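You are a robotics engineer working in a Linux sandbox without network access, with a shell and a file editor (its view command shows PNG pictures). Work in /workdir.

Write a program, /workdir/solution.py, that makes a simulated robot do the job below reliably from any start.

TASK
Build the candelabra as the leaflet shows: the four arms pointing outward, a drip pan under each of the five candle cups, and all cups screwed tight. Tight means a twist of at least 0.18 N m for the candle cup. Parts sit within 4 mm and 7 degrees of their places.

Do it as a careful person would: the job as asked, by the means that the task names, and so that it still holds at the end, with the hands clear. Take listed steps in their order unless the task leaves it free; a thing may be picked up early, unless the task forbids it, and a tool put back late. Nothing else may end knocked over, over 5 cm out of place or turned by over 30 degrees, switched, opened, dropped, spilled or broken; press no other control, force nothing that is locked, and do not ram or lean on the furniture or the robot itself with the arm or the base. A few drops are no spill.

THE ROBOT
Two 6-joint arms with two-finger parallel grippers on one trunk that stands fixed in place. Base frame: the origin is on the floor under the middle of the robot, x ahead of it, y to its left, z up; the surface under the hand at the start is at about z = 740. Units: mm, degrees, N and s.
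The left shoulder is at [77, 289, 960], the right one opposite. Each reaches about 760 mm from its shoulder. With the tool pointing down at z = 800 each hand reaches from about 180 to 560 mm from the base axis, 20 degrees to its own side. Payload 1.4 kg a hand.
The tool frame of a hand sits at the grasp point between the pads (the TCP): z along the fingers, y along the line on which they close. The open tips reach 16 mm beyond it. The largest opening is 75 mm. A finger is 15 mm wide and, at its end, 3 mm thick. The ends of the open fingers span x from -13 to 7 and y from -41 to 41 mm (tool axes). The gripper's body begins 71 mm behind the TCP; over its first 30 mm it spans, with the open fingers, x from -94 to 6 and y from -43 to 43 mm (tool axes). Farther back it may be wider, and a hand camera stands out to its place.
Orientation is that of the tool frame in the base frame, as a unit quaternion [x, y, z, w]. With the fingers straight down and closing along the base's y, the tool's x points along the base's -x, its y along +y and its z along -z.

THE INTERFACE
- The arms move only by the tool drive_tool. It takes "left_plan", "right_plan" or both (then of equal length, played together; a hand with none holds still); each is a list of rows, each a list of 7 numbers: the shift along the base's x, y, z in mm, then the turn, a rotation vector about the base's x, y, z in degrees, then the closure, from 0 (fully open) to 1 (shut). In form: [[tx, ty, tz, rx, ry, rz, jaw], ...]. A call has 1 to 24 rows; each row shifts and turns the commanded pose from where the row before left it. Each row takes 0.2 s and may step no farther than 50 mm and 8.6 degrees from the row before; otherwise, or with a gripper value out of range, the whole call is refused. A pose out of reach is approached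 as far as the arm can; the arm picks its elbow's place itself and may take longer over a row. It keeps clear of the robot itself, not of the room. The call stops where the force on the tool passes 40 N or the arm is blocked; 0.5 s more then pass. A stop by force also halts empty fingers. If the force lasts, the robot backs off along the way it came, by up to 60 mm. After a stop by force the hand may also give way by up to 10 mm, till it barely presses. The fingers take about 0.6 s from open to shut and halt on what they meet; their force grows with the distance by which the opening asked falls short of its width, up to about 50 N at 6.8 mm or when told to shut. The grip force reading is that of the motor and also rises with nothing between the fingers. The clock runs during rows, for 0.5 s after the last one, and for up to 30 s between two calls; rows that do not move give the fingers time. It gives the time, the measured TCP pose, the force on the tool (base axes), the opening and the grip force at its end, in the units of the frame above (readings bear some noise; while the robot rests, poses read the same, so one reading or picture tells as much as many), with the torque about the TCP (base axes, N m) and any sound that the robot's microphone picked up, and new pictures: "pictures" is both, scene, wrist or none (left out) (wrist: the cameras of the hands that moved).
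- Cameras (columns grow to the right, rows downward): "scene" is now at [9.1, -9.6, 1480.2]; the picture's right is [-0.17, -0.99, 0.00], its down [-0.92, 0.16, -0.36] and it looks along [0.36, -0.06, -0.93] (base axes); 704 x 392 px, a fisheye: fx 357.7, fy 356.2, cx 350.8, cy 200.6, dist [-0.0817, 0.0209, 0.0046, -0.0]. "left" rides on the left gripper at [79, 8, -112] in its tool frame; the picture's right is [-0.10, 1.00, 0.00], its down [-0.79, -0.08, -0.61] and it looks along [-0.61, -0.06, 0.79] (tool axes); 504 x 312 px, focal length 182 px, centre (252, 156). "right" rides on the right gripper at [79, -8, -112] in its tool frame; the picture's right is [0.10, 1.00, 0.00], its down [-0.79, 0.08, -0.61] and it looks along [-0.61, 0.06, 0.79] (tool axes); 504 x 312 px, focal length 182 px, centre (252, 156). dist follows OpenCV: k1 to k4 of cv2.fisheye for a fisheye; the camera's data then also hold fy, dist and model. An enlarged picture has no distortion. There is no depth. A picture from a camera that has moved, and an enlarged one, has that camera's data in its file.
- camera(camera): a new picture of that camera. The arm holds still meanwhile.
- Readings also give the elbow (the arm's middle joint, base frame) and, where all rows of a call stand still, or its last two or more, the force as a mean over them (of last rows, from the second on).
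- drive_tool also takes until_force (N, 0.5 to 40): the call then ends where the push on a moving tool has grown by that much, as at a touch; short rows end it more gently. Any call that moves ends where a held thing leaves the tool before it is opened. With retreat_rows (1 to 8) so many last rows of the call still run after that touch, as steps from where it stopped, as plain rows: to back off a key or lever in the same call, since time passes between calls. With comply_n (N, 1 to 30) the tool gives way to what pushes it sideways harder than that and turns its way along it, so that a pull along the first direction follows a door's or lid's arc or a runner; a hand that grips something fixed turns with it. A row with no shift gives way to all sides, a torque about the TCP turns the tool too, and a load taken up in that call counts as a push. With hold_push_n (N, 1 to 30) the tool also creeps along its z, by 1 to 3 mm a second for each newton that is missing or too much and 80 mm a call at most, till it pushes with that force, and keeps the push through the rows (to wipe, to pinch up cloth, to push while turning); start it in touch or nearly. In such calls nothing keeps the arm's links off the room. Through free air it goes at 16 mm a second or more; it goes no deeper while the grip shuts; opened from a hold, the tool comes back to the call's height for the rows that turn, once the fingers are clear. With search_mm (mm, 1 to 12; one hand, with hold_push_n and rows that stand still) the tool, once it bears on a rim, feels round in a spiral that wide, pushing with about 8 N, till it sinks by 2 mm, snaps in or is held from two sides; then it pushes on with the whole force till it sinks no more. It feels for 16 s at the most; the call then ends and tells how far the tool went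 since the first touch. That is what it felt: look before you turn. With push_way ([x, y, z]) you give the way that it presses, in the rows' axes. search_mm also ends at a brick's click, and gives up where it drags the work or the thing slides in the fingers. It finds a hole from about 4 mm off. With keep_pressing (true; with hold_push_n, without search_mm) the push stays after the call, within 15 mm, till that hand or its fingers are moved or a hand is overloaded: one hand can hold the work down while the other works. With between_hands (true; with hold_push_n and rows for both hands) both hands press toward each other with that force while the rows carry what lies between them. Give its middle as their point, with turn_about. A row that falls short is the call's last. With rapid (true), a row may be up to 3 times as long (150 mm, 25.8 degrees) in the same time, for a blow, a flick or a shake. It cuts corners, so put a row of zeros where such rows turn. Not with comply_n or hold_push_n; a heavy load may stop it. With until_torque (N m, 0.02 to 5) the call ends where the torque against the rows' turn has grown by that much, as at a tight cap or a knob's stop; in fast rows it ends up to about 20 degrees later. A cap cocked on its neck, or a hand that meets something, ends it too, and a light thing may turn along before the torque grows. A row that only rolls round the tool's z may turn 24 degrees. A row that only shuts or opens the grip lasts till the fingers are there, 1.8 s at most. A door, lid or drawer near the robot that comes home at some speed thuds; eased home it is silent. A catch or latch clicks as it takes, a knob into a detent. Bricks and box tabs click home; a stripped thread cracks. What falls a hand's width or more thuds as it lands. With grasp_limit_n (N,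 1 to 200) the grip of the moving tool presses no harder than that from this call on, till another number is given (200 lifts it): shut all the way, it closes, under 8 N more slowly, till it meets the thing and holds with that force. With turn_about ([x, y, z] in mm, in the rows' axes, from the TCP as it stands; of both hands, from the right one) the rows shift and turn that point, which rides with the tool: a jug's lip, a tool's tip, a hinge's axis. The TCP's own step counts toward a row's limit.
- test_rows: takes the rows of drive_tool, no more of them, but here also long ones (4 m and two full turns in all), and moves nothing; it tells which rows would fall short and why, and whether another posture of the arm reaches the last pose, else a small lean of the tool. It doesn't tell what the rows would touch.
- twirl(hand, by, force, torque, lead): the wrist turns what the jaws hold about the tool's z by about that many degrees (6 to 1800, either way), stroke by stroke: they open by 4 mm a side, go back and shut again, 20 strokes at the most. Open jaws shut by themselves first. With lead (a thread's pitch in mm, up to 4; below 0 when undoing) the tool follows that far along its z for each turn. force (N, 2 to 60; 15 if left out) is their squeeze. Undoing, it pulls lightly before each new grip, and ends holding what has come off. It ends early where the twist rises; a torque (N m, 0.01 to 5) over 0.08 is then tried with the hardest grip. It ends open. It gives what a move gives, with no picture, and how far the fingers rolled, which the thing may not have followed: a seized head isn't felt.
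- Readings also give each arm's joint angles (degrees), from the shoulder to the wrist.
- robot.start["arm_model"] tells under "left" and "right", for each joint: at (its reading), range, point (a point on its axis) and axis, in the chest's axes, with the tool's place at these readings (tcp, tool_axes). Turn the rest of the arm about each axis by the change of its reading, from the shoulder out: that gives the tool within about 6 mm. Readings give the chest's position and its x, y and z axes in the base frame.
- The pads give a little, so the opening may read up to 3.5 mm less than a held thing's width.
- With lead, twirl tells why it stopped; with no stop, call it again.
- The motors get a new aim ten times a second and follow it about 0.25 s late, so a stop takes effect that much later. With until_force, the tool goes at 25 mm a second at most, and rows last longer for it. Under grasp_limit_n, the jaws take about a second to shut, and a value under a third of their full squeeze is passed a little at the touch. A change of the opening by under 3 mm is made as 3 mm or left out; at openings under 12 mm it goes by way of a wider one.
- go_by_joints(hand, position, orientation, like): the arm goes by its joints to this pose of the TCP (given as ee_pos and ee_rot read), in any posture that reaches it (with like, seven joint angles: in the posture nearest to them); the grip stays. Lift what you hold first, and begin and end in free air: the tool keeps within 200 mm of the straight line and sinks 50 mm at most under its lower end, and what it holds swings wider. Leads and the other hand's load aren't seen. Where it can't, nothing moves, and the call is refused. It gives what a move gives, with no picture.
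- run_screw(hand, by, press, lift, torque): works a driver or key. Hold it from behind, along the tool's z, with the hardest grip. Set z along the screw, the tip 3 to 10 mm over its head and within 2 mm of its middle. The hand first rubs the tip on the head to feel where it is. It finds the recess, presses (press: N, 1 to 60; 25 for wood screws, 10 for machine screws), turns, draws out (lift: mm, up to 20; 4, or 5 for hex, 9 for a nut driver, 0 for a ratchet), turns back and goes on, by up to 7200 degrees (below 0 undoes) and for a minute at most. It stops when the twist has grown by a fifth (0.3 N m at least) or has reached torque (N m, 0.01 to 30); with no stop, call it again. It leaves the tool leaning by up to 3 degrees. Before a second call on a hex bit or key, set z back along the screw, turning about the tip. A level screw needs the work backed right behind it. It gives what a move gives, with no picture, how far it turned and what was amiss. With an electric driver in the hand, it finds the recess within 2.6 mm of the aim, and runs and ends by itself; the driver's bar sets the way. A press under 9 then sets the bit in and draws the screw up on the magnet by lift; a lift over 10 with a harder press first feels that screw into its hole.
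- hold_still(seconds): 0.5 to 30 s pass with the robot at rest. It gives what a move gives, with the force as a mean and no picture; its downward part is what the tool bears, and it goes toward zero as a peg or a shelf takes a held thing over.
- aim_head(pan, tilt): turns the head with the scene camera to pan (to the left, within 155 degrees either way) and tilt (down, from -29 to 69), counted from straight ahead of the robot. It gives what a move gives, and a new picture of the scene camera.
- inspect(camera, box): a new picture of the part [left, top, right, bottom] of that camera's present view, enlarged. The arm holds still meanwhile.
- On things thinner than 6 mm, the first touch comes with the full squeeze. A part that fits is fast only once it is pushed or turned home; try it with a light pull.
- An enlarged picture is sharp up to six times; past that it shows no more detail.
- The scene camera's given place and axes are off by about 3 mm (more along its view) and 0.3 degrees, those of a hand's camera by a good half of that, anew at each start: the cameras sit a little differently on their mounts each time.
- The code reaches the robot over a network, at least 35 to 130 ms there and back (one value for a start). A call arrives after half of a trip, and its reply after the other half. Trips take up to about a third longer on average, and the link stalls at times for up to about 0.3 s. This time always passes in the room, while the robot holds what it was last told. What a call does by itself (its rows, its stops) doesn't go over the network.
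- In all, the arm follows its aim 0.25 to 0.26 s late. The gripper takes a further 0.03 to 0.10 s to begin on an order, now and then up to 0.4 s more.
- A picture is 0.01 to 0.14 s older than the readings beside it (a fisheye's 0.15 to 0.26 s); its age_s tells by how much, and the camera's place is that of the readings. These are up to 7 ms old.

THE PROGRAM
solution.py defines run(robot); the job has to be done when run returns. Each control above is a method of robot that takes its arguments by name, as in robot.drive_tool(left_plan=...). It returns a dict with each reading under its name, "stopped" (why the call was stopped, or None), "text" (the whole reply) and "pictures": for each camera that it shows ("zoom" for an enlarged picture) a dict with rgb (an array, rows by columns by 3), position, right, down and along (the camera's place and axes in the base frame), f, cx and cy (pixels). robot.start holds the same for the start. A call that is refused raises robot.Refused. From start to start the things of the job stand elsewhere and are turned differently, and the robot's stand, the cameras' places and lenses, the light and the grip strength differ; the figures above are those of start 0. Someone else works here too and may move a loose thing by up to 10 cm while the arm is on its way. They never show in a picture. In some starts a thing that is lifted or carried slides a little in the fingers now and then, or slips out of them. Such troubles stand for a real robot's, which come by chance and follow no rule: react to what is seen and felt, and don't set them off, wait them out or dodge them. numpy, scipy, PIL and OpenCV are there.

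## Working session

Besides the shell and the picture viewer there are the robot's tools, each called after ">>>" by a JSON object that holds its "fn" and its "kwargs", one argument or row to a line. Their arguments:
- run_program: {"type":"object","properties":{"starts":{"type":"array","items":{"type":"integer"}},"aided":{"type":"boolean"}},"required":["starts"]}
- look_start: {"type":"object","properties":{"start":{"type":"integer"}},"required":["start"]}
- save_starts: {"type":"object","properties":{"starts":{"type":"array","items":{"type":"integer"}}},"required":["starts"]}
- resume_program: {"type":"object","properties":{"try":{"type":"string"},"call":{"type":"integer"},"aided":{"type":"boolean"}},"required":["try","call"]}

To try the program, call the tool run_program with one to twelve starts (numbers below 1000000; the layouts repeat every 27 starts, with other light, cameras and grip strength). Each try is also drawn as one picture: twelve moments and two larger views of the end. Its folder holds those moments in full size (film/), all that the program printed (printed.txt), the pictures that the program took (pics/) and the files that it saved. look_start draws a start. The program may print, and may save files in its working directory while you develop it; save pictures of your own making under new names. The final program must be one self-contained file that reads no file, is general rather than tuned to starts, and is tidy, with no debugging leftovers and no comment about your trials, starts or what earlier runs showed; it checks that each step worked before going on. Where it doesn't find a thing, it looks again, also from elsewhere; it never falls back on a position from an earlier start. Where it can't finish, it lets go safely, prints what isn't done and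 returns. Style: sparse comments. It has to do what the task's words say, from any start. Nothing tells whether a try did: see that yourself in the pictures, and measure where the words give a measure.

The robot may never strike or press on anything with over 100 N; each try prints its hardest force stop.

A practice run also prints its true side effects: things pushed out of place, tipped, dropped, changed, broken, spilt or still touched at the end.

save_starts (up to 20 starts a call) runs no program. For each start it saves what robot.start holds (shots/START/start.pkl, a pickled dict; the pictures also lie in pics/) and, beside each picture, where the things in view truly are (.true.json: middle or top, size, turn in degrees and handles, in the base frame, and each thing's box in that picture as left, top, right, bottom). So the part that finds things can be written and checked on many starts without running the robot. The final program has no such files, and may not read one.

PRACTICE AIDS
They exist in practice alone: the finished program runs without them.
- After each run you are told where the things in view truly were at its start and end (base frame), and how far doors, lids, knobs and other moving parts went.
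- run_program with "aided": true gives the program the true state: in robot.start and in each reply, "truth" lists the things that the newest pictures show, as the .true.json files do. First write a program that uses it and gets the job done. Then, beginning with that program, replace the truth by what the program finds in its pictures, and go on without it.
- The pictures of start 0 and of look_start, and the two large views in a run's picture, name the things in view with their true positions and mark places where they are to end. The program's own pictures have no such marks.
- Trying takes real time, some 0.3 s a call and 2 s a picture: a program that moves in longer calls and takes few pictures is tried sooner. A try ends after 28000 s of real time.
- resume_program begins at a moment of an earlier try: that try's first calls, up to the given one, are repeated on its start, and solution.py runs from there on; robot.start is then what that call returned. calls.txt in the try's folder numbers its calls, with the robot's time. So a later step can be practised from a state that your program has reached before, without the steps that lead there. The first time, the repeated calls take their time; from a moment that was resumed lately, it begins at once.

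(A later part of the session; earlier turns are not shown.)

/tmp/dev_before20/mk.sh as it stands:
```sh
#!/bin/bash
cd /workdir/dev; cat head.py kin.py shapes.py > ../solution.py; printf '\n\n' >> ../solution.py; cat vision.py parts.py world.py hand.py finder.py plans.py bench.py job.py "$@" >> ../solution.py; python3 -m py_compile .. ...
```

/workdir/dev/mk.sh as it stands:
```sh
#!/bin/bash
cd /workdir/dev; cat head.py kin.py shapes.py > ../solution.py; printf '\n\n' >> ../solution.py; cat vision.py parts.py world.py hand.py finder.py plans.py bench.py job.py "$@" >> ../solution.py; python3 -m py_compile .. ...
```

```bash
cd /workdir/dev && cat dj.py rec.py; ./mk.sh rec.py dj.py; grep -n REPLAY ../solution.py; wc ../solution.py
```

```text
import traceback
DBG=open('dbg.txt','w'); _print=builtins.print
def print(*a): _print(*a,file=DBG,flush=True)
_Job=Job
class Cap(BaseException): pass
class Job(_Job):
    def say(s,*a): print('%d t%.0f'%(s.robot.n,s.robot.clock),*a)
    def match(s,view,body,group,others=(),prior=None,least=.5):
        f=_Job.match(s,view,body,group,others,prior,least)
        print('     m',s.robot.n,view.camera.name,getattr(body,'kind','fingers')+'+'*(len(group)>1),'q%.2f n%.0f'%(f.quality,f.support),f.x[:3],np.degrees(f.x[3:]),'' if f.good else 'BAD')
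        if s.robot.n>s.robot.left:
            view.im=draw(view,[(a,f.move@b) for a,b in group] if not f.good else [(a,body.pose@inv(group[0][1])@b) for a,b in group] if len(group)==1 else [(a,f.move@b) for a,b in group],others,getattr(view,'im',None),col=(0,0,255) if f.good else (255,0,255)) if not f.good or len(group)>1 else (setattr(view,'at',view.camera.pose) or draw(view,[(body.shape,body.pose)],others,getattr(view,'im',None)))
            cv2.imwrite('v%04d.jpg'%s.robot.n,view.im,[1,85])
        return f
    def persist(s,step,*a):
        def f(*a):
            if len(s.notes)>11 or s.robot.n>2100 or time.time()-T0>6500: raise Cap()
            try: return step(*a)
            except (Failed,s.robot.Refused) as e: s.say('TROUBLE',str(e)[:200],[f.name for f in traceback.extract_tb(e.__traceback__)][1:]); s.notes.append('%d %s'%(s.robot.n,str(e)[:40])); raise
        return _Job.persist(s,f,*a)
    notes=[]
    def recover(s):
        try: _Job.recover(s)
        except Failed as e: s.say('TROUBLE in recover',e,[f.name for f in traceback.extract_tb(e.__traceback__)][1:]); raise
    def take_stock(s,v):
        _Job.take_stock(s,v); s.say('stock',[(t.kind,*t.centre.round().astype(int).tolist(),round(float(t.pose[2,2]),2)) for t in s.things if not t.parent])
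    def begin(s): _Job.begin(s); s.say('site',s.site,[h.error[:6].round(1) for h in s.hands])
    def take(s,t,p):
        s.say('TAKE',t.kind,t.centre.round(),'%.2f'%t.pose[2,2],p.hand.side,'lean %.0f head %.0f cost %.1f open %.0f'%(np.degrees(np.arccos(-p.tool[2,2])),bearing(p.tool[:3,1])-90,p.cost,p.opening))
        try: _Job.take(s,t,p)
        finally: s.say('  width',p.hand.width,p.width,p.hand.force)
    def rematch(s,v,t):
        a=t.pose; _Job.rematch(s,v,t); s.say('  rematch',t.kind,gap_between(a,t.pose))
    def travel(s,h,g,*a):
        print('     travel',h.side,g[:3,3].round()); _Job.travel(s,h,g,*a)
    def retire(s,h,p):
        if gap_between(h.pose,p)[0]>20: print('     post',h.side,(p[:3,3]-s.site).round())
        _Job.retire(s,h,p)
    def shove(s,t):
        s.say('SHOVE',t.kind,t.centre.round(),'%.2f'%t.pose[2,2]); return _Job.shove(s,t)
    def better_pose(s,v,t,tries):
        b=_Job.better_pose(s,v,t,tries); print('     better',t.kind,gap_between(b[0],t.pose) if b else None); return b
    def confirm(s,seat): s.say('CONFIRM',seat.kind); _Job.confirm(s,seat)
    def put_down(s,h,g): s.say('PUT',h.held.kind); _Job.put_down(s,h,g)
    def measure(s,h,seat,t,d):
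        o=_Job.measure(s,h,seat,t,d); c=s.relative(t,seat.parent,t.pose[:3,3])[1]
        s.say('  measure',np.array(o) if o else None,seat.pose[:3,:3]@(inv(seat.pose)@t.pose)[:3,3],'sd',np.sqrt(np.diag(c)[:3]),'F',h.force,'w',h.width); return o
    def insert(s,h,seat):
        s.say('INSERT',seat.kind,seat.pose[:3,3].round()); h.seat=seat
        try: return _Job.insert(s,h,seat)
        finally: s.say('  inserted',np.array(seat.offset(h.held)),h.force); h.seat=None
    def stroke(s,c):
        h,T=_Job.stroke(s,c); s.say('SCREW',h.side,'lean %.0f span %.0f'%(np.degrees(np.arccos(-T[0][2,2])),gap_between(T[0],T[1])[1]*(len(T)-1))); return h,T
    def skew(s,h,a):
        k=_Job.skew(s,h,a); T=s.robot.last.get('truth') or []; hub=[t['yaw'] for t in T if 'hub' in t['name']]
        s.say('  SKEW %.1f'%k,['%.1f%s'%(bearing(t.pose[:3,0]),'*'*(t is a)) for t in s.work() if t.kind=='arm'],'true',hub,[t['yaw'] for t in T if 'scrolled' in t['name']]); return k
    def drive(s,h,rows,height,brace):
        r=_Job.drive(s,h,rows,height,brace); s.say('  drive',r,'h %.1f'%height); return r
    def tighten(s,*a):
        r=_Job.tighten(s,*a); s.say('  twist %.2f'%r); return r
    def hangs(s,seat):
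        r=_Job.hangs(s,seat); s.say('HANGS',r,np.array(seat.offset(seat.thing))); return r
    def build(s):
        try: _Job.build(s)
        except Failed: raise
        except Exception: print(traceback.format_exc()); _print('CRASH'); raise
_play=Hand.play
def play(s,rows,**k):
    if len(rows)==17 and not k and getattr(s,'seat',None): print('     CIRCLE')
    r=_play(s,rows,**k); seat=getattr(s,'seat',None)
    print('     p',s.robot.n,s.side[0],len(rows),s.pose[:3,3].round(1),'st',s.strain.round(1),'F',s.force,'T',s.torque[2],'w',s.width,'el %.0f'%s.q[2],*(['off',seat.pose[:3,:3]@(inv(seat.pose)@s.held.pose)[:3,3]] if seat and s.held else []))
    return r
Hand.play=play
_run=run
def run(robot):
    robot=Rec(robot)
    try: _run(robot)
    except Cap: print('CAP'); _print('CAP')
    except Exception: print(traceback.format_exc()); _print('CRASH')
    finally:
        dump(); _print('calls',robot.n,'clock %.0f'%robot.clock,len(Job.notes),'troubles')


import pickle, time, json, builtins
TM=[]; T0=time.time(); REPLAY=None
def seq(fn):
    with open(fn,'rb') as f:
        while True:
            try: yield pickle.load(f)
            except EOFError: return
def strip(r):
    r=dict(r); r['pictures']={k:{a:(b if a!='rgb' else cv2.imencode('.png',b[...,::-1])[1]) for a,b in p.items()} for k,p in (r.get('pictures') or {}).items()}; return r
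def unstrip(r):
    r=dict(r); r['pictures']={k:{a:(b if a!='rgb' else cv2.imdecode(b,1)[...,::-1].copy()) for a,b in p.items()} for k,p in r['pictures'].items()}; return r
class Rec:
    def __init__(s,robot):
        s.r=robot; s.Refused=robot.Refused; s.n=0; s.clock=0; s.f=open('log.seq','wb'); s.left=0; s.start=robot.start
        if REPLAY: s.old=seq('/workdir/runs/%s/log.seq'%REPLAY[0]); s.left=REPLAY[1]; s.start=unstrip(next(s.old)[2])
        pickle.dump(('start',{},strip(s.start)),s.f)
    def __getattr__(s,name):
        def g(**kw):
            t0=time.time(); c0=s.clock
            if s.n<s.left:
                e=next(s.old); r=unstrip(e[2]); assert e[0]==name,(s.n,name,e[0])
            else: r=getattr(s.r,name)(**kw); TM.append((name,time.time()-t0,r.get('clock',c0)-c0))
            s.n+=1; s.clock=r.get('clock',s.clock); s.last=r; pickle.dump((name,kw,strip(r)),s.f); s.f.flush()
            if r.get('stopped'): print('   STOP',s.n,name,r['stopped'][:150])
            if 'heard' in r: print('   HEARD',s.n,r['heard'])
            return r
        return g
def dump():
    print('real %.0f cpu %.0f'%(time.time()-T0,time.process_time()),{n:(sum(a==n for a,_,_ in TM),round(sum(b for a,b,_ in TM if a==n)),round(sum(c for a,_,c in TM if a==n))) for n in {a for a,_,_ in TM}})
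np.set_printoptions(suppress=True,precision=2,linewidth=170)
def draw(view,group,others=(),im=None,k=1.0,col=(0,0,255)):
    if im is None: im=cv2.resize(view.rgb[...,::-1],None,fx=k,fy=k,interpolation=cv2.INTER_CUBIC)
    p,d,l=view.edges(group,others)
    for a,b in zip(view.project(p-d*l[:,None]*.25),view.project(p+d*l[:,None]*.25)):
        cv2.line(im,tuple(int(v) for v in ((a+.5)*k-.5)*16),tuple(int(v) for v in ((b+.5)*k-.5)*16),col,1,cv2.LINE_AA,4)
    return im
2164:TM=[]; T0=time.time(); REPLAY=None
2177:        if REPLAY: s.old=seq('/workdir/runs/%s/log.seq'%REPLAY[0]); s.left=REPLAY[1]; s.start=unstrip(next(s.old)[2])
  2279  14084 115980 ../solution.py
```

>>> {"fn": "run_program", "kwargs": {
  "starts": [43,44,46,54,55,56,58,59,61,63,65,91],
  "aided": true
}}

```text
start 43: the program ran to its end; ended at 1500 s after 1157 calls; force stops 0; side effects: none; picture: runs/026_start43/film.png
truly, at the start (base frame, mm): candelabra foot middle [551.0, 33.0, 830.0], turned 157.0 degrees; chased stem middle [436.0, 372.0, 762.0], turned 14.0 degrees; blue bead middle [411.0, 62.0, 749.0], turned 20.0 degrees; arm hub middle [293.0, 376.0, 753.0], turned -10.0 degrees; flanged neck middle [518.0, 356.0, 758.0], turned -105.0 degrees; scrolled arm middle [608.0, 345.0, 766.0], turned 148.0 degrees; drip pan middle [328.0, 53.0, 746.0], turned 38.0 degrees; scrolled arm middle [418.0, 118.0, 766.0], turned -168.0 degrees; drip pan middle [432.0, -11.0, 746.0], turned 18.0 degrees; scrolled arm middle [474.0, 473.0, 766.0], turned -70.0 degrees; drip pan middle [434.0, -102.0, 746.0], turned 54.0 degrees; scrolled arm middle [572.0, 498.0, 766.0], turned 52.0 degrees; drip pan middle [359.0, -349.0, 746.0], turned 54.0 degrees; drip pan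 middle [533.0, -191.0, 746.0], turned -16.0 degrees; candle cup middle [385.0, -242.0, 756.0], turned -82.0 degrees; candle cup middle [306.0, -99.0, 756.0], turned 8.0 degrees
truly, at the end (base frame, mm): candelabra foot middle [381.0, 9.0, 830.0], turned 160.0 degrees; chased stem middle [380.0, 9.0, 796.0], turned -58.0 degrees; blue bead middle [381.0, 9.0, 828.0], turned 13.0 degrees; arm hub middle [381.0, 9.0, 850.0], turned -149.0 degrees; flanged neck middle [381.0, 8.0, 889.0], turned -164.0 degrees; scrolled arm middle [358.0, 50.0, 865.0], turned 119.0 degrees; drip pan middle [449.0, 44.0, 885.0], turned 75.0 degrees; scrolled arm middle [340.0, -15.0, 865.0], turned -150.0 degrees; drip pan middle [419.0, -58.0, 886.0], turned 4.0 degrees; scrolled arm middle [424.0, 31.0, 865.0], turned 27.0 degrees; drip pan middle [314.0, -30.0, 885.0], turned 56.0 degrees; scrolled arm middle [405.0, -33.0, 865.0], turned -61.0 degrees; drip pan middle [344.0, 74.0, 886.0], turned 122.0 degrees; drip pan middle [381.0, 8.0, 913.0], turned 7.0 degrees; candle cup middle [419.0, -58.0, 901.0], turned -92.0 degrees; candle cup middle [381.0, 9.0, 928.0], turned -144.0 degrees
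calls 1157 clock 1500 1 troubles

start 44: the program ran to its end; ended at 1414 s after 1076 calls; force stops 0; side effects: none; picture: runs/026_start44/film.png
truly, at the start (base frame, mm): candelabra foot middle [531.0, -15.0, 830.0], turned -13.0 degrees; chased stem middle [627.0, 106.0, 762.0], turned 163.0 degrees; blue bead middle [513.0, 252.0, 749.0], turned 152.0 degrees; arm hub middle [642.0, -19.0, 753.0], turned 11.0 degrees; flanged neck middle [604.0, 258.0, 758.0], turned -134.0 degrees; scrolled arm middle [453.0, 415.0, 766.0], turned 6.0 degrees; drip pan middle [524.0, -429.0, 746.0], turned -60.0 degrees; scrolled arm middle [471.0, 349.0, 766.0], turned 88.0 degrees; drip pan middle [588.0, -230.0, 746.0], turned 57.0 degrees; scrolled arm middle [493.0, -172.0, 766.0], turned -46.0 degrees; drip pan middle [438.0, -389.0, 746.0], turned -118.0 degrees; scrolled arm middle [411.0, 323.0, 766.0], turned -83.0 degrees; drip pan middle [379.0, -228.0, 746.0], turned -107.0 degrees; drip pan middle [406.0, 13.0, 746.0], turned 61.0 degrees; candle cup middle [376.0, -66.0, 756.0], turned -54.0 degrees; candle cup middle [474.0, -316.0, 756.0], turned 85.0 degrees
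truly, at the end (base frame, mm): candelabra foot middle [388.0, 7.0, 830.0], turned -18.0 degrees; chased stem middle [388.0, 6.0, 796.0], turned 139.0 degrees; blue bead middle [388.0, 7.0, 828.0], turned 110.0 degrees; arm hub middle [389.0, 7.0, 850.0], turned 46.0 degrees; flanged neck middle [389.0, 7.0, 889.0], turned -179.0 degrees; scrolled arm middle [422.0, -28.0, 865.0], turned -46.0 degrees; drip pan middle [442.0, -49.0, 886.0], turned -7.0 degrees; scrolled arm middle [355.0, -28.0, 865.0], turned -134.0 degrees; drip pan middle [446.0, 59.0, 885.0], turned 89.0 degrees; scrolled arm middle [424.0, 39.0, 865.0], turned 42.0 degrees; drip pan middle [335.0, 61.0, 886.0], turned -63.0 degrees; scrolled arm middle [355.0, 41.0, 865.0], turned 134.0 degrees; drip pan middle [335.0, -49.0, 885.0], turned -71.0 degrees; drip pan middle [389.0, 6.0, 913.0], turned 66.0 degrees; candle cup middle [335.0, 61.0, 901.0], turned -54.0 degrees; candle cup middle [388.0, 7.0, 928.0], turned 20.0 degrees
calls 1076 clock 1414 1 troubles

start 46: the program ran to its end; ended at 1596 s after 1242 calls; force stops 0; side effects: none; picture: runs/026_start46/film.png
truly, at the start (base frame, mm): candelabra foot middle [592.0, -10.0, 830.0], turned -92.0 degrees; chased stem middle [518.0, -194.0, 762.0], turned -134.0 degrees; blue bead middle [652.0, 365.0, 749.0], turned 2.0 degrees; arm hub middle [398.0, 65.0, 753.0], turned -61.0 degrees; flanged neck middle [481.0, 306.0, 758.0], turned 32.0 degrees; scrolled arm middle [530.0, 123.0, 766.0], turned -8.0 degrees; drip pan middle [473.0, 41.0, 746.0], turned -93.0 degrees; scrolled arm middle [437.0, -155.0, 766.0], turned 7.0 degrees; drip pan middle [436.0, -270.0, 746.0], turned 152.0 degrees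; scrolled arm middle [696.0, 289.0, 766.0], turned 154.0 degrees; drip pan middle [400.0, -384.0, 746.0], turned 96.0 degrees; scrolled arm middle [562.0, 421.0, 766.0], turned 20.0 degrees; drip pan middle [589.0, -138.0, 746.0], turned -49.0 degrees; drip pan middle [712.0, -300.0, 746.0], turned 133.0 degrees; candle cup middle [545.0, -283.0, 756.0], turned 16.0 degrees; candle cup middle [627.0, -210.0, 756.0], turned 38.0 degrees
truly, at the end (base frame, mm): candelabra foot middle [379.0, 19.0, 830.0], turned -90.0 degrees; chased stem middle [379.0, 20.0, 796.0], turned -120.0 degrees; blue bead middle [379.0, 19.0, 828.0], turned -61.0 degrees; arm hub middle [380.0, 19.0, 850.0], turned -63.0 degrees; flanged neck middle [380.0, 19.0, 889.0], turned -21.0 degrees; scrolled arm middle [400.0, -24.0, 865.0], turned -65.0 degrees; drip pan middle [448.0, 52.0, 886.0], turned -84.0 degrees; scrolled arm middle [423.0, 40.0, 865.0], turned 25.0 degrees; drip pan middle [311.0, -14.0, 886.0], turned -180.0 degrees; scrolled arm middle [359.0, 63.0, 865.0], turned 115.0 degrees; drip pan middle [379.0, 19.0, 913.0], turned 160.0 degrees; scrolled arm middle [337.0, -1.0, 865.0], turned -155.0 degrees; drip pan middle [413.0, -50.0, 885.0], turned -44.0 degrees; drip pan middle [348.0, 89.0, 885.0], turned 151.0 degrees; candle cup middle [347.0, 89.0, 900.0], turned 47.0 degrees; candle cup middle [449.0, 52.0, 901.0], turned 78.0 degrees
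calls 1242 clock 1596 4 troubles

start 54: the program ran to its end; ended at 1316 s after 1051 calls; force stops 0; side effects: none; picture: runs/026_start54/film.png
truly, at the start (base frame, mm): candelabra foot middle [499.0, 8.0, 830.0], turned -80.0 degrees; chased stem middle [501.0, 292.0, 762.0], turned 85.0 degrees; blue bead middle [353.0, 26.0, 749.0], turned 118.0 degrees; arm hub middle [615.0, 312.0, 753.0], turned 19.0 degrees; flanged neck middle [321.0, 112.0, 758.0], turned -18.0 degrees; scrolled arm middle [510.0, 131.0, 766.0], turned 48.0 degrees; drip pan middle [410.0, -184.0, 746.0], turned -93.0 degrees; scrolled arm middle [292.0, 217.0, 766.0], turned -91.0 degrees; drip pan middle [333.0, -146.0, 746.0], turned -94.0 degrees; scrolled arm middle [369.0, 349.0, 766.0], turned 91.0 degrees; drip pan middle [349.0, -363.0, 746.0], turned -25.0 degrees; scrolled arm middle [432.0, 279.0, 766.0], turned 2.0 degrees; drip pan middle [538.0, -139.0, 746.0], turned -68.0 degrees; drip pan middle [442.0, -301.0, 746.0], turned 140.0 degrees; candle cup middle [583.0, -273.0, 756.0], turned 173.0 degrees; candle cup middle [600.0, 16.0, 756.0], turned 60.0 degrees
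truly, at the end (base frame, mm): candelabra foot middle [357.0, -34.0, 830.0], turned -84.0 degrees; chased stem middle [358.0, -34.0, 796.0], turned 24.0 degrees; blue bead middle [358.0, -34.0, 828.0], turned 106.0 degrees; arm hub middle [358.0, -34.0, 850.0], turned -41.0 degrees; flanged neck middle [358.0, -34.0, 889.0], turned -29.0 degrees; scrolled arm middle [390.0, 1.0, 865.0], turned 46.0 degrees; drip pan middle [416.0, -86.0, 886.0], turned -104.0 degrees; scrolled arm middle [322.0, -2.0, 865.0], turned 138.0 degrees; drip pan middle [410.0, 21.0, 885.0], turned -90.0 degrees; scrolled arm middle [394.0, -66.0, 865.0], turned -42.0 degrees; drip pan middle [301.0, 17.0, 886.0], turned 34.0 degrees; scrolled arm middle [325.0, -69.0, 865.0], turned -133.0 degrees; drip pan middle [306.0, -90.0, 886.0], turned -50.0 degrees; drip pan middle [357.0, -34.0, 913.0], turned -180.0 degrees; candle cup middle [416.0, -85.0, 900.0], turned 172.0 degrees; candle cup middle [410.0, 22.0, 900.0], turned 32.0 degrees
calls 1051 clock 1316 0 troubles

start 55: the program ran to its end; ended at 1329 s after 1044 calls; force stops 0; side effects: none; picture: runs/026_start55/film.png
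truly, at the start (base frame, mm): candelabra foot middle [505.0, 25.0, 830.0], turned 0.0 degrees; chased stem middle [538.0, 130.0, 762.0], turned -108.0 degrees; blue bead middle [552.0, 376.0, 749.0], turned 165.0 degrees; arm hub middle [521.0, 294.0, 753.0], turned 102.0 degrees; flanged neck middle [354.0, 375.0, 758.0], turned -109.0 degrees; scrolled arm middle [490.0, 148.0, 766.0], turned 89.0 degrees; drip pan middle [481.0, -149.0, 746.0], turned 165.0 degrees; scrolled arm middle [442.0, 294.0, 766.0], turned -34.0 degrees; drip pan middle [299.0, -115.0, 746.0], turned -30.0 degrees; scrolled arm middle [623.0, 329.0, 766.0], turned -46.0 degrees; drip pan middle [359.0, -222.0, 746.0], turned 16.0 degrees; scrolled arm middle [249.0, 269.0, 766.0], turned 97.0 degrees; drip pan middle [389.0, -51.0, 746.0], turned -154.0 degrees; drip pan middle [296.0, 31.0, 746.0], turned -96.0 degrees; candle cup middle [292.0, -307.0, 756.0], turned 89.0 degrees; candle cup middle [516.0, -310.0, 756.0], turned -90.0 degrees
truly, at the end (base frame, mm): candelabra foot middle [388.0, 16.0, 830.0], turned 0.0 degrees; chased stem middle [389.0, 16.0, 796.0], turned -137.0 degrees; blue bead middle [389.0, 16.0, 828.0], turned 112.0 degrees; arm hub middle [389.0, 16.0, 850.0], turned 35.0 degrees; flanged neck middle [389.0, 17.0, 889.0], turned 164.0 degrees; scrolled arm middle [363.0, 56.0, 865.0], turned 123.0 degrees; drip pan middle [388.0, 15.0, 913.0], turned -180.0 degrees; scrolled arm middle [349.0, -11.0, 865.0], turned -146.0 degrees; drip pan middle [454.0, 57.0, 885.0], turned 3.0 degrees; scrolled arm middle [416.0, -24.0, 865.0], turned -56.0 degrees; drip pan middle [325.0, -27.0, 885.0], turned 39.0 degrees; scrolled arm middle [429.0, 42.0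, 865.0], turned 32.0 degrees; drip pan middle [348.0, 80.0, 886.0], turned -159.0 degrees; drip pan middle [432.0, -48.0, 886.0], turned -119.0 degrees; candle cup middle [325.0, -27.0, 900.0], turned 133.0 degrees; candle cup middle [388.0, 16.0, 928.0], turned 146.0 degrees
calls 1044 clock 1329 0 troubles

start 56: the program ran to its end; ended at 1573 s after 1167 calls; force stops 0; side effects: none; picture: runs/026_start56/film.png
truly, at the start (base frame, mm): candelabra foot middle [477.0, 168.0, 830.0], turned -102.0 degrees; chased stem middle [273.0, 504.0, 762.0], turned 178.0 degrees; blue bead middle [435.0, 481.0, 749.0], turned -46.0 degrees; arm hub middle [596.0, 473.0, 753.0], turned -68.0 degrees; flanged neck middle [531.0, 339.0, 758.0], turned 140.0 degrees; scrolled arm middle [329.0, 600.0, 766.0], turned -152.0 degrees; drip pan middle [228.0, 250.0, 746.0], turned 56.0 degrees; scrolled arm middle [277.0, 450.0, 766.0], turned 173.0 degrees; drip pan middle [476.0, -275.0, 746.0], turned 57.0 degrees; scrolled arm middle [372.0, 195.0, 766.0], turned -99.0 degrees; drip pan middle [264.0, 13.0, 746.0], turned -169.0 degrees; scrolled arm middle [306.0, 101.0, 766.0], turned 165.0 degrees; drip pan middle [512.0, -185.0, 746.0], turned -129.0 degrees; drip pan middle [386.0, 1.0, 746.0], turned -103.0 degrees; candle cup middle [495.0, -23.0, 756.0], turned -50.0 degrees; candle cup middle [348.0, 274.0, 756.0], turned -9.0 degrees
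truly, at the end (base frame, mm): candelabra foot middle [374.0, 14.0, 830.0], turned -99.0 degrees; chased stem middle [374.0, 14.0, 796.0], turned 148.0 degrees; blue bead middle [374.0, 14.0, 828.0], turned -115.0 degrees; arm hub middle [375.0, 13.0, 850.0], turned -130.0 degrees; flanged neck middle [375.0, 14.0, 889.0], turned 101.0 degrees; scrolled arm middle [338.0, 44.0, 865.0], turned 140.0 degrees; drip pan middle [425.0, 73.0, 885.0], turned 6.0 degrees; scrolled arm middle [343.0, -23.0, 865.0], turned -132.0 degrees; drip pan middle [324.0, -44.0, 885.0], turned 86.0 degrees; scrolled arm middle [411.0, -18.0, 865.0], turned -41.0 degrees; drip pan middle [374.0, 13.0, 913.0], turned 170.0 degrees; scrolled arm middle [406.0, 50.0, 865.0], turned 49.0 degrees; drip pan middle [316.0, 62.0, 885.0], turned -87.0 degrees; drip pan middle [433.0, -37.0, 886.0], turned -106.0 degrees; candle cup middle [324.0, -44.0, 900.0], turned -69.0 degrees; candle cup middle [374.0, 14.0, 928.0], turned -154.0 degrees
calls 1167 clock 1572 0 troubles

start 58: the program ran to its end; ended at 1305 s after 1042 calls; force stops 0; side effects: none; picture: runs/026_start58/film.png
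truly, at the start (base frame, mm): candelabra foot middle [460.0, -115.0, 830.0], turned -105.0 degrees; chased stem middle [584.0, 302.0, 762.0], turned -124.0 degrees; blue bead middle [521.0, 257.0, 749.0], turned 40.0 degrees; arm hub middle [536.0, 185.0, 753.0], turned 33.0 degrees; flanged neck middle [263.0, -31.0, 758.0], turned -15.0 degrees; scrolled arm middle [252.0, -188.0, 766.0], turned -58.0 degrees; drip pan middle [391.0, 14.0, 746.0], turned 167.0 degrees; scrolled arm middle [440.0, 227.0, 766.0], turned -95.0 degrees; drip pan middle [268.0, -505.0, 746.0], turned 174.0 degrees; scrolled arm middle [369.0, 237.0, 766.0], turned 89.0 degrees; drip pan middle [287.0, -372.0, 746.0], turned 35.0 degrees; scrolled arm middle [443.0, 315.0, 766.0], turned -138.0 degrees; drip pan middle [328.0, -113.0, 746.0], turned 154.0 degrees; drip pan middle [587.0, -421.0, 746.0], turned -135.0 degrees; candle cup middle [331.0, -183.0, 756.0], turned 132.0 degrees; candle cup middle [535.0, -343.0, 756.0], turned -32.0 degrees
truly, at the end (base frame, mm): candelabra foot middle [368.0, -27.0, 830.0], turned -110.0 degrees; chased stem middle [368.0, -26.0, 796.0], turned -148.0 degrees; blue bead middle [368.0, -26.0, 828.0], turned 14.0 degrees; arm hub middle [369.0, -27.0, 850.0], turned -50.0 degrees; flanged neck middle [369.0, -26.0, 889.0], turned -17.0 degrees; scrolled arm middle [332.0, -57.0, 865.0], turned -141.0 degrees; drip pan middle [369.0, -27.0, 913.0], turned 153.0 degrees; scrolled arm middle [399.0, -64.0, 865.0], turned -52.0 degrees; drip pan middle [321.0, 34.0, 885.0], turned -88.0 degrees; scrolled arm middle [406.0, 4.0, 865.0], turned 39.0 degrees; drip pan middle [310.0, -75.0, 886.0], turned 124.0 degrees; scrolled arm middle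 [339.0, 11.0, 865.0], turned 128.0 degrees; drip pan middle [428.0, 22.0, 885.0], turned 150.0 degrees; drip pan middle [416.0, -87.0, 885.0], turned -97.0 degrees; candle cup middle [310.0, -75.0, 901.0], turned 125.0 degrees; candle cup middle [428.0, 22.0, 900.0], turned -13.0 degrees
calls 1042 clock 1305 0 troubles

start 59: the program ran to its end; ended at 1513 s after 1100 calls; force stops 0; side effects: none; picture: runs/026_start59/film.png
truly, at the start (base frame, mm): candelabra foot middle [427.0, 188.0, 830.0], turned -106.0 degrees; chased stem middle [435.0, 650.0, 762.0], turned -94.0 degrees; blue bead middle [485.0, 409.0, 749.0], turned 54.0 degrees; arm hub middle [536.0, 548.0, 753.0], turned 145.0 degrees; flanged neck middle [310.0, 626.0, 758.0], turned -110.0 degrees; scrolled arm middle [256.0, 146.0, 766.0], turned -143.0 degrees; drip pan middle [471.0, 308.0, 746.0], turned 63.0 degrees; scrolled arm middle [286.0, 312.0, 766.0], turned 141.0 degrees; drip pan middle [468.0, -122.0, 746.0], turned 17.0 degrees; scrolled arm middle [381.0, 557.0, 766.0], turned 129.0 degrees; drip pan middle [224.0, -105.0, 746.0], turned 174.0 degrees; scrolled arm middle [361.0, 322.0, 766.0], turned 62.0 degrees; drip pan middle [379.0, -204.0, 746.0], turned 134.0 degrees; drip pan middle [448.0, -45.0, 746.0], turned -7.0 degrees; candle cup middle [413.0, 42.0, 756.0], turned 171.0 degrees; candle cup middle [314.0, -115.0, 756.0], turned 16.0 degrees
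truly, at the end (base frame, mm): candelabra foot middle [368.0, 26.0, 830.0], turned -107.0 degrees; chased stem middle [368.0, 26.0, 796.0], turned -174.0 degrees; blue bead middle [369.0, 26.0, 828.0], turned 5.0 degrees; arm hub middle [369.0, 26.0, 850.0], turned 40.0 degrees; flanged neck middle [369.0, 26.0, 889.0], turned 141.0 degrees; scrolled arm middle [399.0, -11.0, 865.0], turned -52.0 degrees; drip pan middle [368.0, 27.0, 913.0], turned 23.0 degrees; scrolled arm middle [332.0, -5.0, 865.0], turned -141.0 degrees; drip pan middle [320.0, 85.0, 885.0], turned 36.0 degrees; scrolled arm middle [338.0, 63.0, 865.0], turned 130.0 degrees; drip pan middle [309.0, -22.0, 885.0], turned 22.0 degrees; scrolled arm middle [406.0, 56.0, 865.0], turned 38.0 degrees; drip pan middle [416.0, -33.0, 886.0], turned 153.0 degrees; drip pan middle [429.0, 75.0, 885.0], turned 31.0 degrees; candle cup middle [309.0, -23.0, 900.0], turned 159.0 degrees; candle cup middle [368.0, 26.0, 928.0], turned -84.0 degrees
calls 1100 clock 1513 1 troubles

start 61: the program ran to its end; ended at 1515 s after 1167 calls; force stops 0; side effects: none; picture: runs/026_start61/film.png
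truly, at the start (base frame, mm): candelabra foot middle [645.0, -52.0, 830.0], turned 81.0 degrees; chased stem middle [509.0, -71.0, 762.0], turned -92.0 degrees; blue bead middle [653.0, 293.0, 749.0], turned -14.0 degrees; arm hub middle [626.0, 199.0, 753.0], turned 11.0 degrees; flanged neck middle [583.0, 281.0, 758.0], turned -154.0 degrees; scrolled arm middle [670.0, 65.0, 766.0], turned 24.0 degrees; drip pan middle [670.0, -188.0, 746.0], turned -134.0 degrees; scrolled arm middle [465.0, 251.0, 766.0], turned 15.0 degrees; drip pan middle [500.0, -340.0, 746.0], turned -102.0 degrees; scrolled arm middle [484.0, -211.0, 766.0], turned -37.0 degrees; drip pan middle [439.0, -64.0, 746.0], turned 71.0 degrees; scrolled arm middle [462.0, -144.0, 766.0], turned 7.0 degrees; drip pan middle [404.0, -283.0, 746.0], turned -4.0 degrees; drip pan middle [568.0, -551.0, 746.0], turned 35.0 degrees; candle cup middle [590.0, -396.0, 756.0], turned 134.0 degrees; candle cup middle [579.0, -224.0, 756.0], turned 11.0 degrees
truly, at the end (base frame, mm): candelabra foot middle [437.0, -20.0, 830.0], turned 74.0 degrees; chased stem middle [438.0, -20.0, 796.0], turned -94.0 degrees; blue bead middle [438.0, -20.0, 828.0], turned -46.0 degrees; arm hub middle [438.0, -20.0, 850.0], turned -61.0 degrees; flanged neck middle [438.0, -20.0, 889.0], turned 164.0 degrees; scrolled arm middle [480.0, 3.0, 865.0], turned 27.0 degrees; drip pan middle [505.0, 16.0, 886.0], turned -107.0 degrees; scrolled arm middle [460.0, -62.0, 865.0], turned -63.0 degrees; drip pan middle [438.0, -20.0, 913.0], turned -45.0 degrees; scrolled arm middle [396.0, -43.0, 865.0], turned -151.0 degrees; drip pan middle [402.0, 49.0, 885.0], turned 70.0 degrees; scrolled arm middle [416.0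, 23.0, 865.0], turned 117.0 degrees; drip pan middle [371.0, -57.0, 885.0], turned 27.0 degrees; drip pan middle [474.0, -88.0, 885.0], turned 83.0 degrees; candle cup middle [403.0, 49.0, 900.0], turned 159.0 degrees; candle cup middle [506.0, 16.0, 901.0], turned -23.0 degrees
calls 1167 clock 1515 3 troubles

start 63: the program ran to its end; ended at 1481 s after 1140 calls; force stops 0; side effects: none; picture: runs/026_start63/film.png
truly, at the start (base frame, mm): candelabra foot middle [489.0, 32.0, 830.0], turned 0.0 degrees; chased stem middle [315.0, 191.0, 762.0], turned 34.0 degrees; blue bead middle [580.0, 184.0, 749.0], turned 8.0 degrees; arm hub middle [672.0, 452.0, 753.0], turned -170.0 degrees; flanged neck middle [582.0, 370.0, 758.0], turned 60.0 degrees; scrolled arm middle [500.0, 432.0, 766.0], turned 138.0 degrees; drip pan middle [593.0, 72.0, 746.0], turned 167.0 degrees; scrolled arm middle [491.0, 521.0, 766.0], turned 132.0 degrees; drip pan middle [470.0, -249.0, 746.0], turned -13.0 degrees; scrolled arm middle [323.0, 234.0, 747.0], turned 169.0 degrees; drip pan middle [325.0, 61.0, 746.0], turned 13.0 degrees; scrolled arm middle [438.0, 347.0, 773.0], turned -36.0 degrees; drip pan middle [453.0, 182.0, 746.0], turned 149.0 degrees; drip pan middle [570.0, -149.0, 746.0], turned 129.0 degrees; candle cup middle [328.0, -129.0, 756.0], turned -79.0 degrees; candle cup middle [389.0, 170.0, 756.0], turned -6.0 degrees
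truly, at the end (base frame, mm): candelabra foot middle [372.0, 8.0, 830.0], turned -3.0 degrees; chased stem middle [372.0, 8.0, 796.0], turned 1.0 degrees; blue bead middle [372.0, 8.0, 828.0], turned -43.0 degrees; arm hub middle [372.0, 8.0, 850.0], turned 110.0 degrees; flanged neck middle [372.0, 9.0, 889.0], turned -11.0 degrees; scrolled arm middle [357.0, 53.0, 865.0], turned 108.0 degrees; drip pan middle [396.0, -66.0, 885.0], turned 133.0 degrees; scrolled arm middle [417.0, 23.0, 865.0], turned 17.0 degrees; drip pan middle [298.0, -15.0, 886.0], turned 19.0 degrees; scrolled arm middle [326.0, -7.0, 865.0], turned -163.0 degrees; drip pan middle [373.0, 8.0, 913.0], turned -5.0 degrees; scrolled arm middle [386.0, -38.0, 865.0], turned -73.0 degrees; drip pan middle [444.0, 31.0, 885.0], turned 137.0 degrees; drip pan middle [348.0, 80.0, 885.0], turned 177.0 degrees; candle cup middle [372.0, 8.0, 928.0], turned 124.0 degrees; candle cup middle [348.0, 81.0, 900.0], turned -56.0 degrees
calls 1140 clock 1481 3 troubles

start 65: the program ran to its end; ended at 1403 s after 1060 calls; force stops 0; side effects: none; picture: runs/026_start65/film.png
truly, at the start (base frame, mm): candelabra foot middle [504.0, -165.0, 830.0], turned 2.0 degrees; chased stem middle [648.0, -85.0, 762.0], turned 1.0 degrees; blue bead middle [392.0, 200.0, 749.0], turned -174.0 degrees; arm hub middle [736.0, 178.0, 753.0], turned 54.0 degrees; flanged neck middle [547.0, 289.0, 758.0], turned 112.0 degrees; scrolled arm middle [364.0, -173.0, 766.0], turned -126.0 degrees; drip pan middle [601.0, -341.0, 746.0], turned 3.0 degrees; scrolled arm middle [591.0, -14.0, 766.0], turned 137.0 degrees; drip pan middle [438.0, -348.0, 746.0], turned 5.0 degrees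; scrolled arm middle [480.0, 177.0, 766.0], turned -94.0 degrees; scrolled arm middle [493.0, -46.0, 766.0], turned -150.0 degrees; drip pan middle [413.0, -471.0, 746.0], turned -7.0 degrees; drip pan middle [489.0, -420.0, 746.0], turned 19.0 degrees; candle cup middle [343.0, -328.0, 756.0], turned -125.0 degrees; candle cup middle [573.0, -278.0, 756.0], turned 64.0 degrees; candle cup middle [526.0, -347.0, 756.0], turned -155.0 degrees
truly, at the end (base frame, mm): candelabra foot middle [373.0, -82.0, 830.0], turned -2.0 degrees; chased stem middle [373.0, -83.0, 796.0], turned 12.0 degrees; blue bead middle [373.0, -81.0, 828.0], turned 156.0 degrees; arm hub middle [373.0, -82.0, 850.0], turned 41.0 degrees; flanged neck middle [373.0, -82.0, 889.0], turned 61.0 degrees; scrolled arm middle [342.0, -46.0, 865.0], turned 131.0 degrees; drip pan middle [323.0, -24.0, 886.0], turned 44.0 degrees; scrolled arm middle [410.0, -51.0, 865.0], turned 41.0 degrees; drip pan middle [373.0, -82.0, 913.0], turned 46.0 degrees; scrolled arm middle [404.0, -119.0, 865.0], turned -51.0 degrees; drip pan middle [422.0, -141.0, 886.0], turned -50.0 degrees; scrolled arm middle [337.0, -114.0, 865.0], turned -139.0 degrees; drip pan middle [432.0, -32.0, 885.0], turned 54.0 degrees; drip pan middle [315.0, -133.0, 885.0], turned 61.0 degrees; candle cup middle [315.0, -133.0, 900.0], turned -118.0 degrees; candle cup middle [373.0, -82.0, 928.0], turned -18.0 degrees
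calls 1060 clock 1403 0 troubles

start 91: the program ran to its end; ended at 1415 s after 1135 calls; force stops 0; side effects: none; picture: runs/026_start91/film.png
truly, at the start (base frame, mm): candelabra foot middle [546.0, -128.0, 830.0], turned 133.0 degrees; chased stem middle [633.0, 166.0, 762.0], turned 134.0 degrees; blue bead middle [367.0, 339.0, 749.0], turned 135.0 degrees; arm hub middle [737.0, 297.0, 753.0], turned -34.0 degrees; flanged neck middle [535.0, 0.0, 758.0], turned 77.0 degrees; scrolled arm middle [563.0, 175.0, 766.0], turned -102.0 degrees; drip pan middle [450.0, 45.0, 746.0], turned 91.0 degrees; scrolled arm middle [411.0, 110.0, 766.0], turned -11.0 degrees; drip pan middle [439.0, -397.0, 746.0], turned -67.0 degrees; scrolled arm middle [356.0, 250.0, 766.0], turned -92.0 degrees; drip pan middle [512.0, -259.0, 746.0], turned -57.0 degrees; scrolled arm middle [608.0, 386.0, 766.0], turned 141.0 degrees; drip pan middle [386.0, -153.0, 746.0], turned -172.0 degrees; candle cup middle [371.0, 32.0, 756.0], turned 154.0 degrees; candle cup middle [626.0, 52.0, 756.0], turned -95.0 degrees; candle cup middle [399.0, -65.0, 756.0], turned -21.0 degrees
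truly, at the end (base frame, mm): candelabra foot middle [379.0, -8.0, 830.0], turned 125.0 degrees; chased stem middle [379.0, -8.0, 796.0], turned 102.0 degrees; blue bead middle [379.0, -8.0, 828.0], turned 84.0 degrees; arm hub middle [379.0, -9.0, 850.0], turned -42.0 degrees; flanged neck middle [380.0, -8.0, 889.0], turned 93.0 degrees; scrolled arm middle [414.0, -42.0, 865.0], turned -44.0 degrees; drip pan middle [433.0, 46.0, 885.0], turned 78.0 degrees; scrolled arm middle [412.0, 26.0, 865.0], turned 45.0 degrees; drip pan middle [327.0, -65.0, 886.0], turned -11.0 degrees; scrolled arm middle [347.0, -44.0, 865.0], turned -134.0 degrees; drip pan middle [322.0, 42.0, 885.0], turned -9.0 degrees; scrolled arm middle [344.0, 23.0, 865.0], turned 138.0 degrees; drip pan middle [435.0, -61.0, 886.0], turned -147.0 degrees; drip pan middle [380.0, -8.0, 913.0], turned 69.0 degrees; candle cup middle [322.0, 43.0, 900.0], turned 120.0 degrees; candle cup middle [433.0, 46.0, 900.0], turned -136.0 degrees
calls 1135 clock 1415 1 troubles
```

```bash
cd /workdir/runs; for d in 026_*; do echo "== $d"; cat $d/printed.txt | tail -3; grep -E "TROUBLE|STOP|HEARD|CONFIRM|HANGS|SHOVE" $d/dbg.txt | cut -c1-200; grep -E "twist|drive" $d/dbg.txt | grep -v real | awk '{printf "%s %s | ", $3, $4}'; echo; done
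```

```text
== 026_start43
calls 1157 clock 1500 1 troubles
717 t842 TROUBLE the pan was not in its place ['advance', 'pick', 'take', 'take', 'sight_loose']
twist 0.14 | twist 0.30 | drive True | twist 0.18 | twist 0.38 | drive True | twist 0.24 | twist 0.36 | drive True | twist 0.23 | twist 0.33 | drive True | twist 0.24 | twist 0.33 | drive True | 
== 026_start44
calls 1076 clock 1414 1 troubles
792 t984 TROUBLE the cup was not in its place ['advance', 'pick', 'take', 'take', 'sight_loose']
twist 0.30 | drive True | twist 0.28 | drive True | twist 0.27 | drive True | twist 0.29 | drive True | twist 0.21 | twist 0.31 | drive True | 
== 026_start46
calls 1242 clock 1596 4 troubles
   STOP 468 drive_tool stopped in row 7 (left hand): the held thing left the tool; the commanded pose is now the measured one
468 t522 TROUBLE the pan slipped ['advance', 'pick', 'check_hold']
485 t543 TROUBLE the pan was not in its place ['advance', 'pick', 'take', 'take', 'sight_loose']
   STOP 756 drive_tool stopped in row 6 (right hand): the held thing left the tool; the commanded pose is now the measured one
756 t868 TROUBLE the pan slipped ['advance', 'pick', 'check_hold']
   STOP 973 drive_tool stopped in row 19 (right hand): the held thing left the tool; the commanded pose is now the measured one
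973 t1183 TROUBLE a stroke was stopped ['advance', 'screw', 'drive', 'drive']
985 t1195 CONFIRM cup
drive_tool stopped | twist 0.17 | twist 0.32 | drive True | drive_tool stopped | twist 0.28 | drive True | twist 0.25 | drive_tool stopped | TROUBLE a | twist 0.26 | twist 0.40 | drive True | twist 0.28 | drive True | twist 0.26 | twist 0.39 | drive True | 
== 026_start54
calls 1051 clock 1316 0 troubles
twist 0.21 | twist 0.33 | drive True | twist 0.29 | drive True | twist 0.23 | twist 0.43 | drive True | twist 0.32 | drive True | twist 0.32 | drive True | 
== 026_start55
calls 1044 clock 1329 0 troubles
   STOP 181 drive_tool stopped in row 4 (left hand): the force on the tool changed by as much as was asked; the commanded pose now lies on the row's line, as far along as th
drive_tool stopped | twist 0.17 | twist 0.30 | drive True | twist 0.30 | drive True | twist 0.37 | drive True | twist 0.31 | drive True | twist 0.30 | drive True | 
== 026_start56
calls 1167 clock 1572 0 troubles
twist 0.32 | drive True | twist 0.30 | drive True | twist 0.29 | drive True | twist 0.36 | drive True | twist 0.30 | drive True | 
== 026_start58
calls 1042 clock 1305 0 troubles
twist 0.18 | twist 0.41 | drive True | twist 0.32 | drive True | twist 0.32 | drive True | twist 0.32 | drive True | twist 0.26 | drive True | 
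== 026_start59
calls 1100 clock 1513 1 troubles
134 t182 TROUBLE the foot did not get to the site ['bring_foot']
twist 0.28 | drive True | twist 0.23 | twist 0.34 | drive True | twist 0.29 | drive True | twist 0.33 | drive True | twist 0.28 | drive True | 
== 026_start61
calls 1167 clock 1515 3 troubles
   STOP 178 drive_tool stopped in row 3 (left hand): the held thing left the tool; the commanded pose is now the measured one
178 t209 TROUBLE a move was stopped ['advance', 'mount', 'insert', 'insert', 'travel', 'travel', 'run_along']
462 t532 TROUBLE the pan was not in its place ['advance', 'pick', 'take', 'take', 'sight_loose']
   STOP 1040 drive_tool stopped in row 12 (right hand): the held thing left the tool; the commanded pose is now the measured one
1040 t1298 TROUBLE a move was stopped ['advance', 'mount', 'insert', 'insert', 'travel', 'travel', 'run_along']
drive_tool stopped | twist 0.30 | drive True | twist 0.33 | drive True | twist 0.29 | drive True | twist 0.27 | drive True | drive_tool stopped | twist 0.30 | drive True | 
== 026_start63
calls 1140 clock 1481 3 troubles
34 t30 TROUBLE the cup was not in its place ['bring_foot', 'clear_away', 'pick', 'take', 'take', 'sight_loose']
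   STOP 322 drive_tool stopped in row 4 (left hand): the arm was blocked (forearm on something outside); the commanded pose is now the measured one
322 t360 TROUBLE the hand met something by the arm ['advance', 'pick', 'take', 'take']
   STOP 342 drive_tool stopped in row 3 (left hand): the arm was blocked (forearm on something outside); the commanded pose is now the measured one
342 t399 TROUBLE the hand met something by the arm ['advance', 'pick', 'take', 'take']
drive_tool stopped | drive_tool stopped | twist 0.20 | twist 0.28 | drive True | twist 0.26 | twist 0.33 | drive True | twist 0.23 | twist 0.40 | drive True | twist 0.24 | twist 0.32 | drive True | twist 0.18 | twist 0.33 | drive True | 
== 026_start65
calls 1060 clock 1403 0 troubles
twist 0.31 | drive True | twist 0.28 | drive True | twist 0.24 | twist 0.37 | drive True | twist 0.26 | twist 0.44 | drive True | twist 0.25 | twist 0.39 | drive True | 
== 026_start91
calls 1135 clock 1415 1 troubles
   STOP 978 drive_tool stopped in row 9 (right hand): the held thing left the tool; the commanded pose is now the measured one
978 t1192 TROUBLE a stroke was stopped ['advance', 'screw', 'drive', 'drive']
990 t1204 CONFIRM cup
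twist 0.32 | drive True | twist 0.35 | drive True | twist 0.35 | drive True | twist 0.20 | drive_tool stopped | TROUBLE a | twist 0.30 | drive True | twist 0.33 | drive True | 
```

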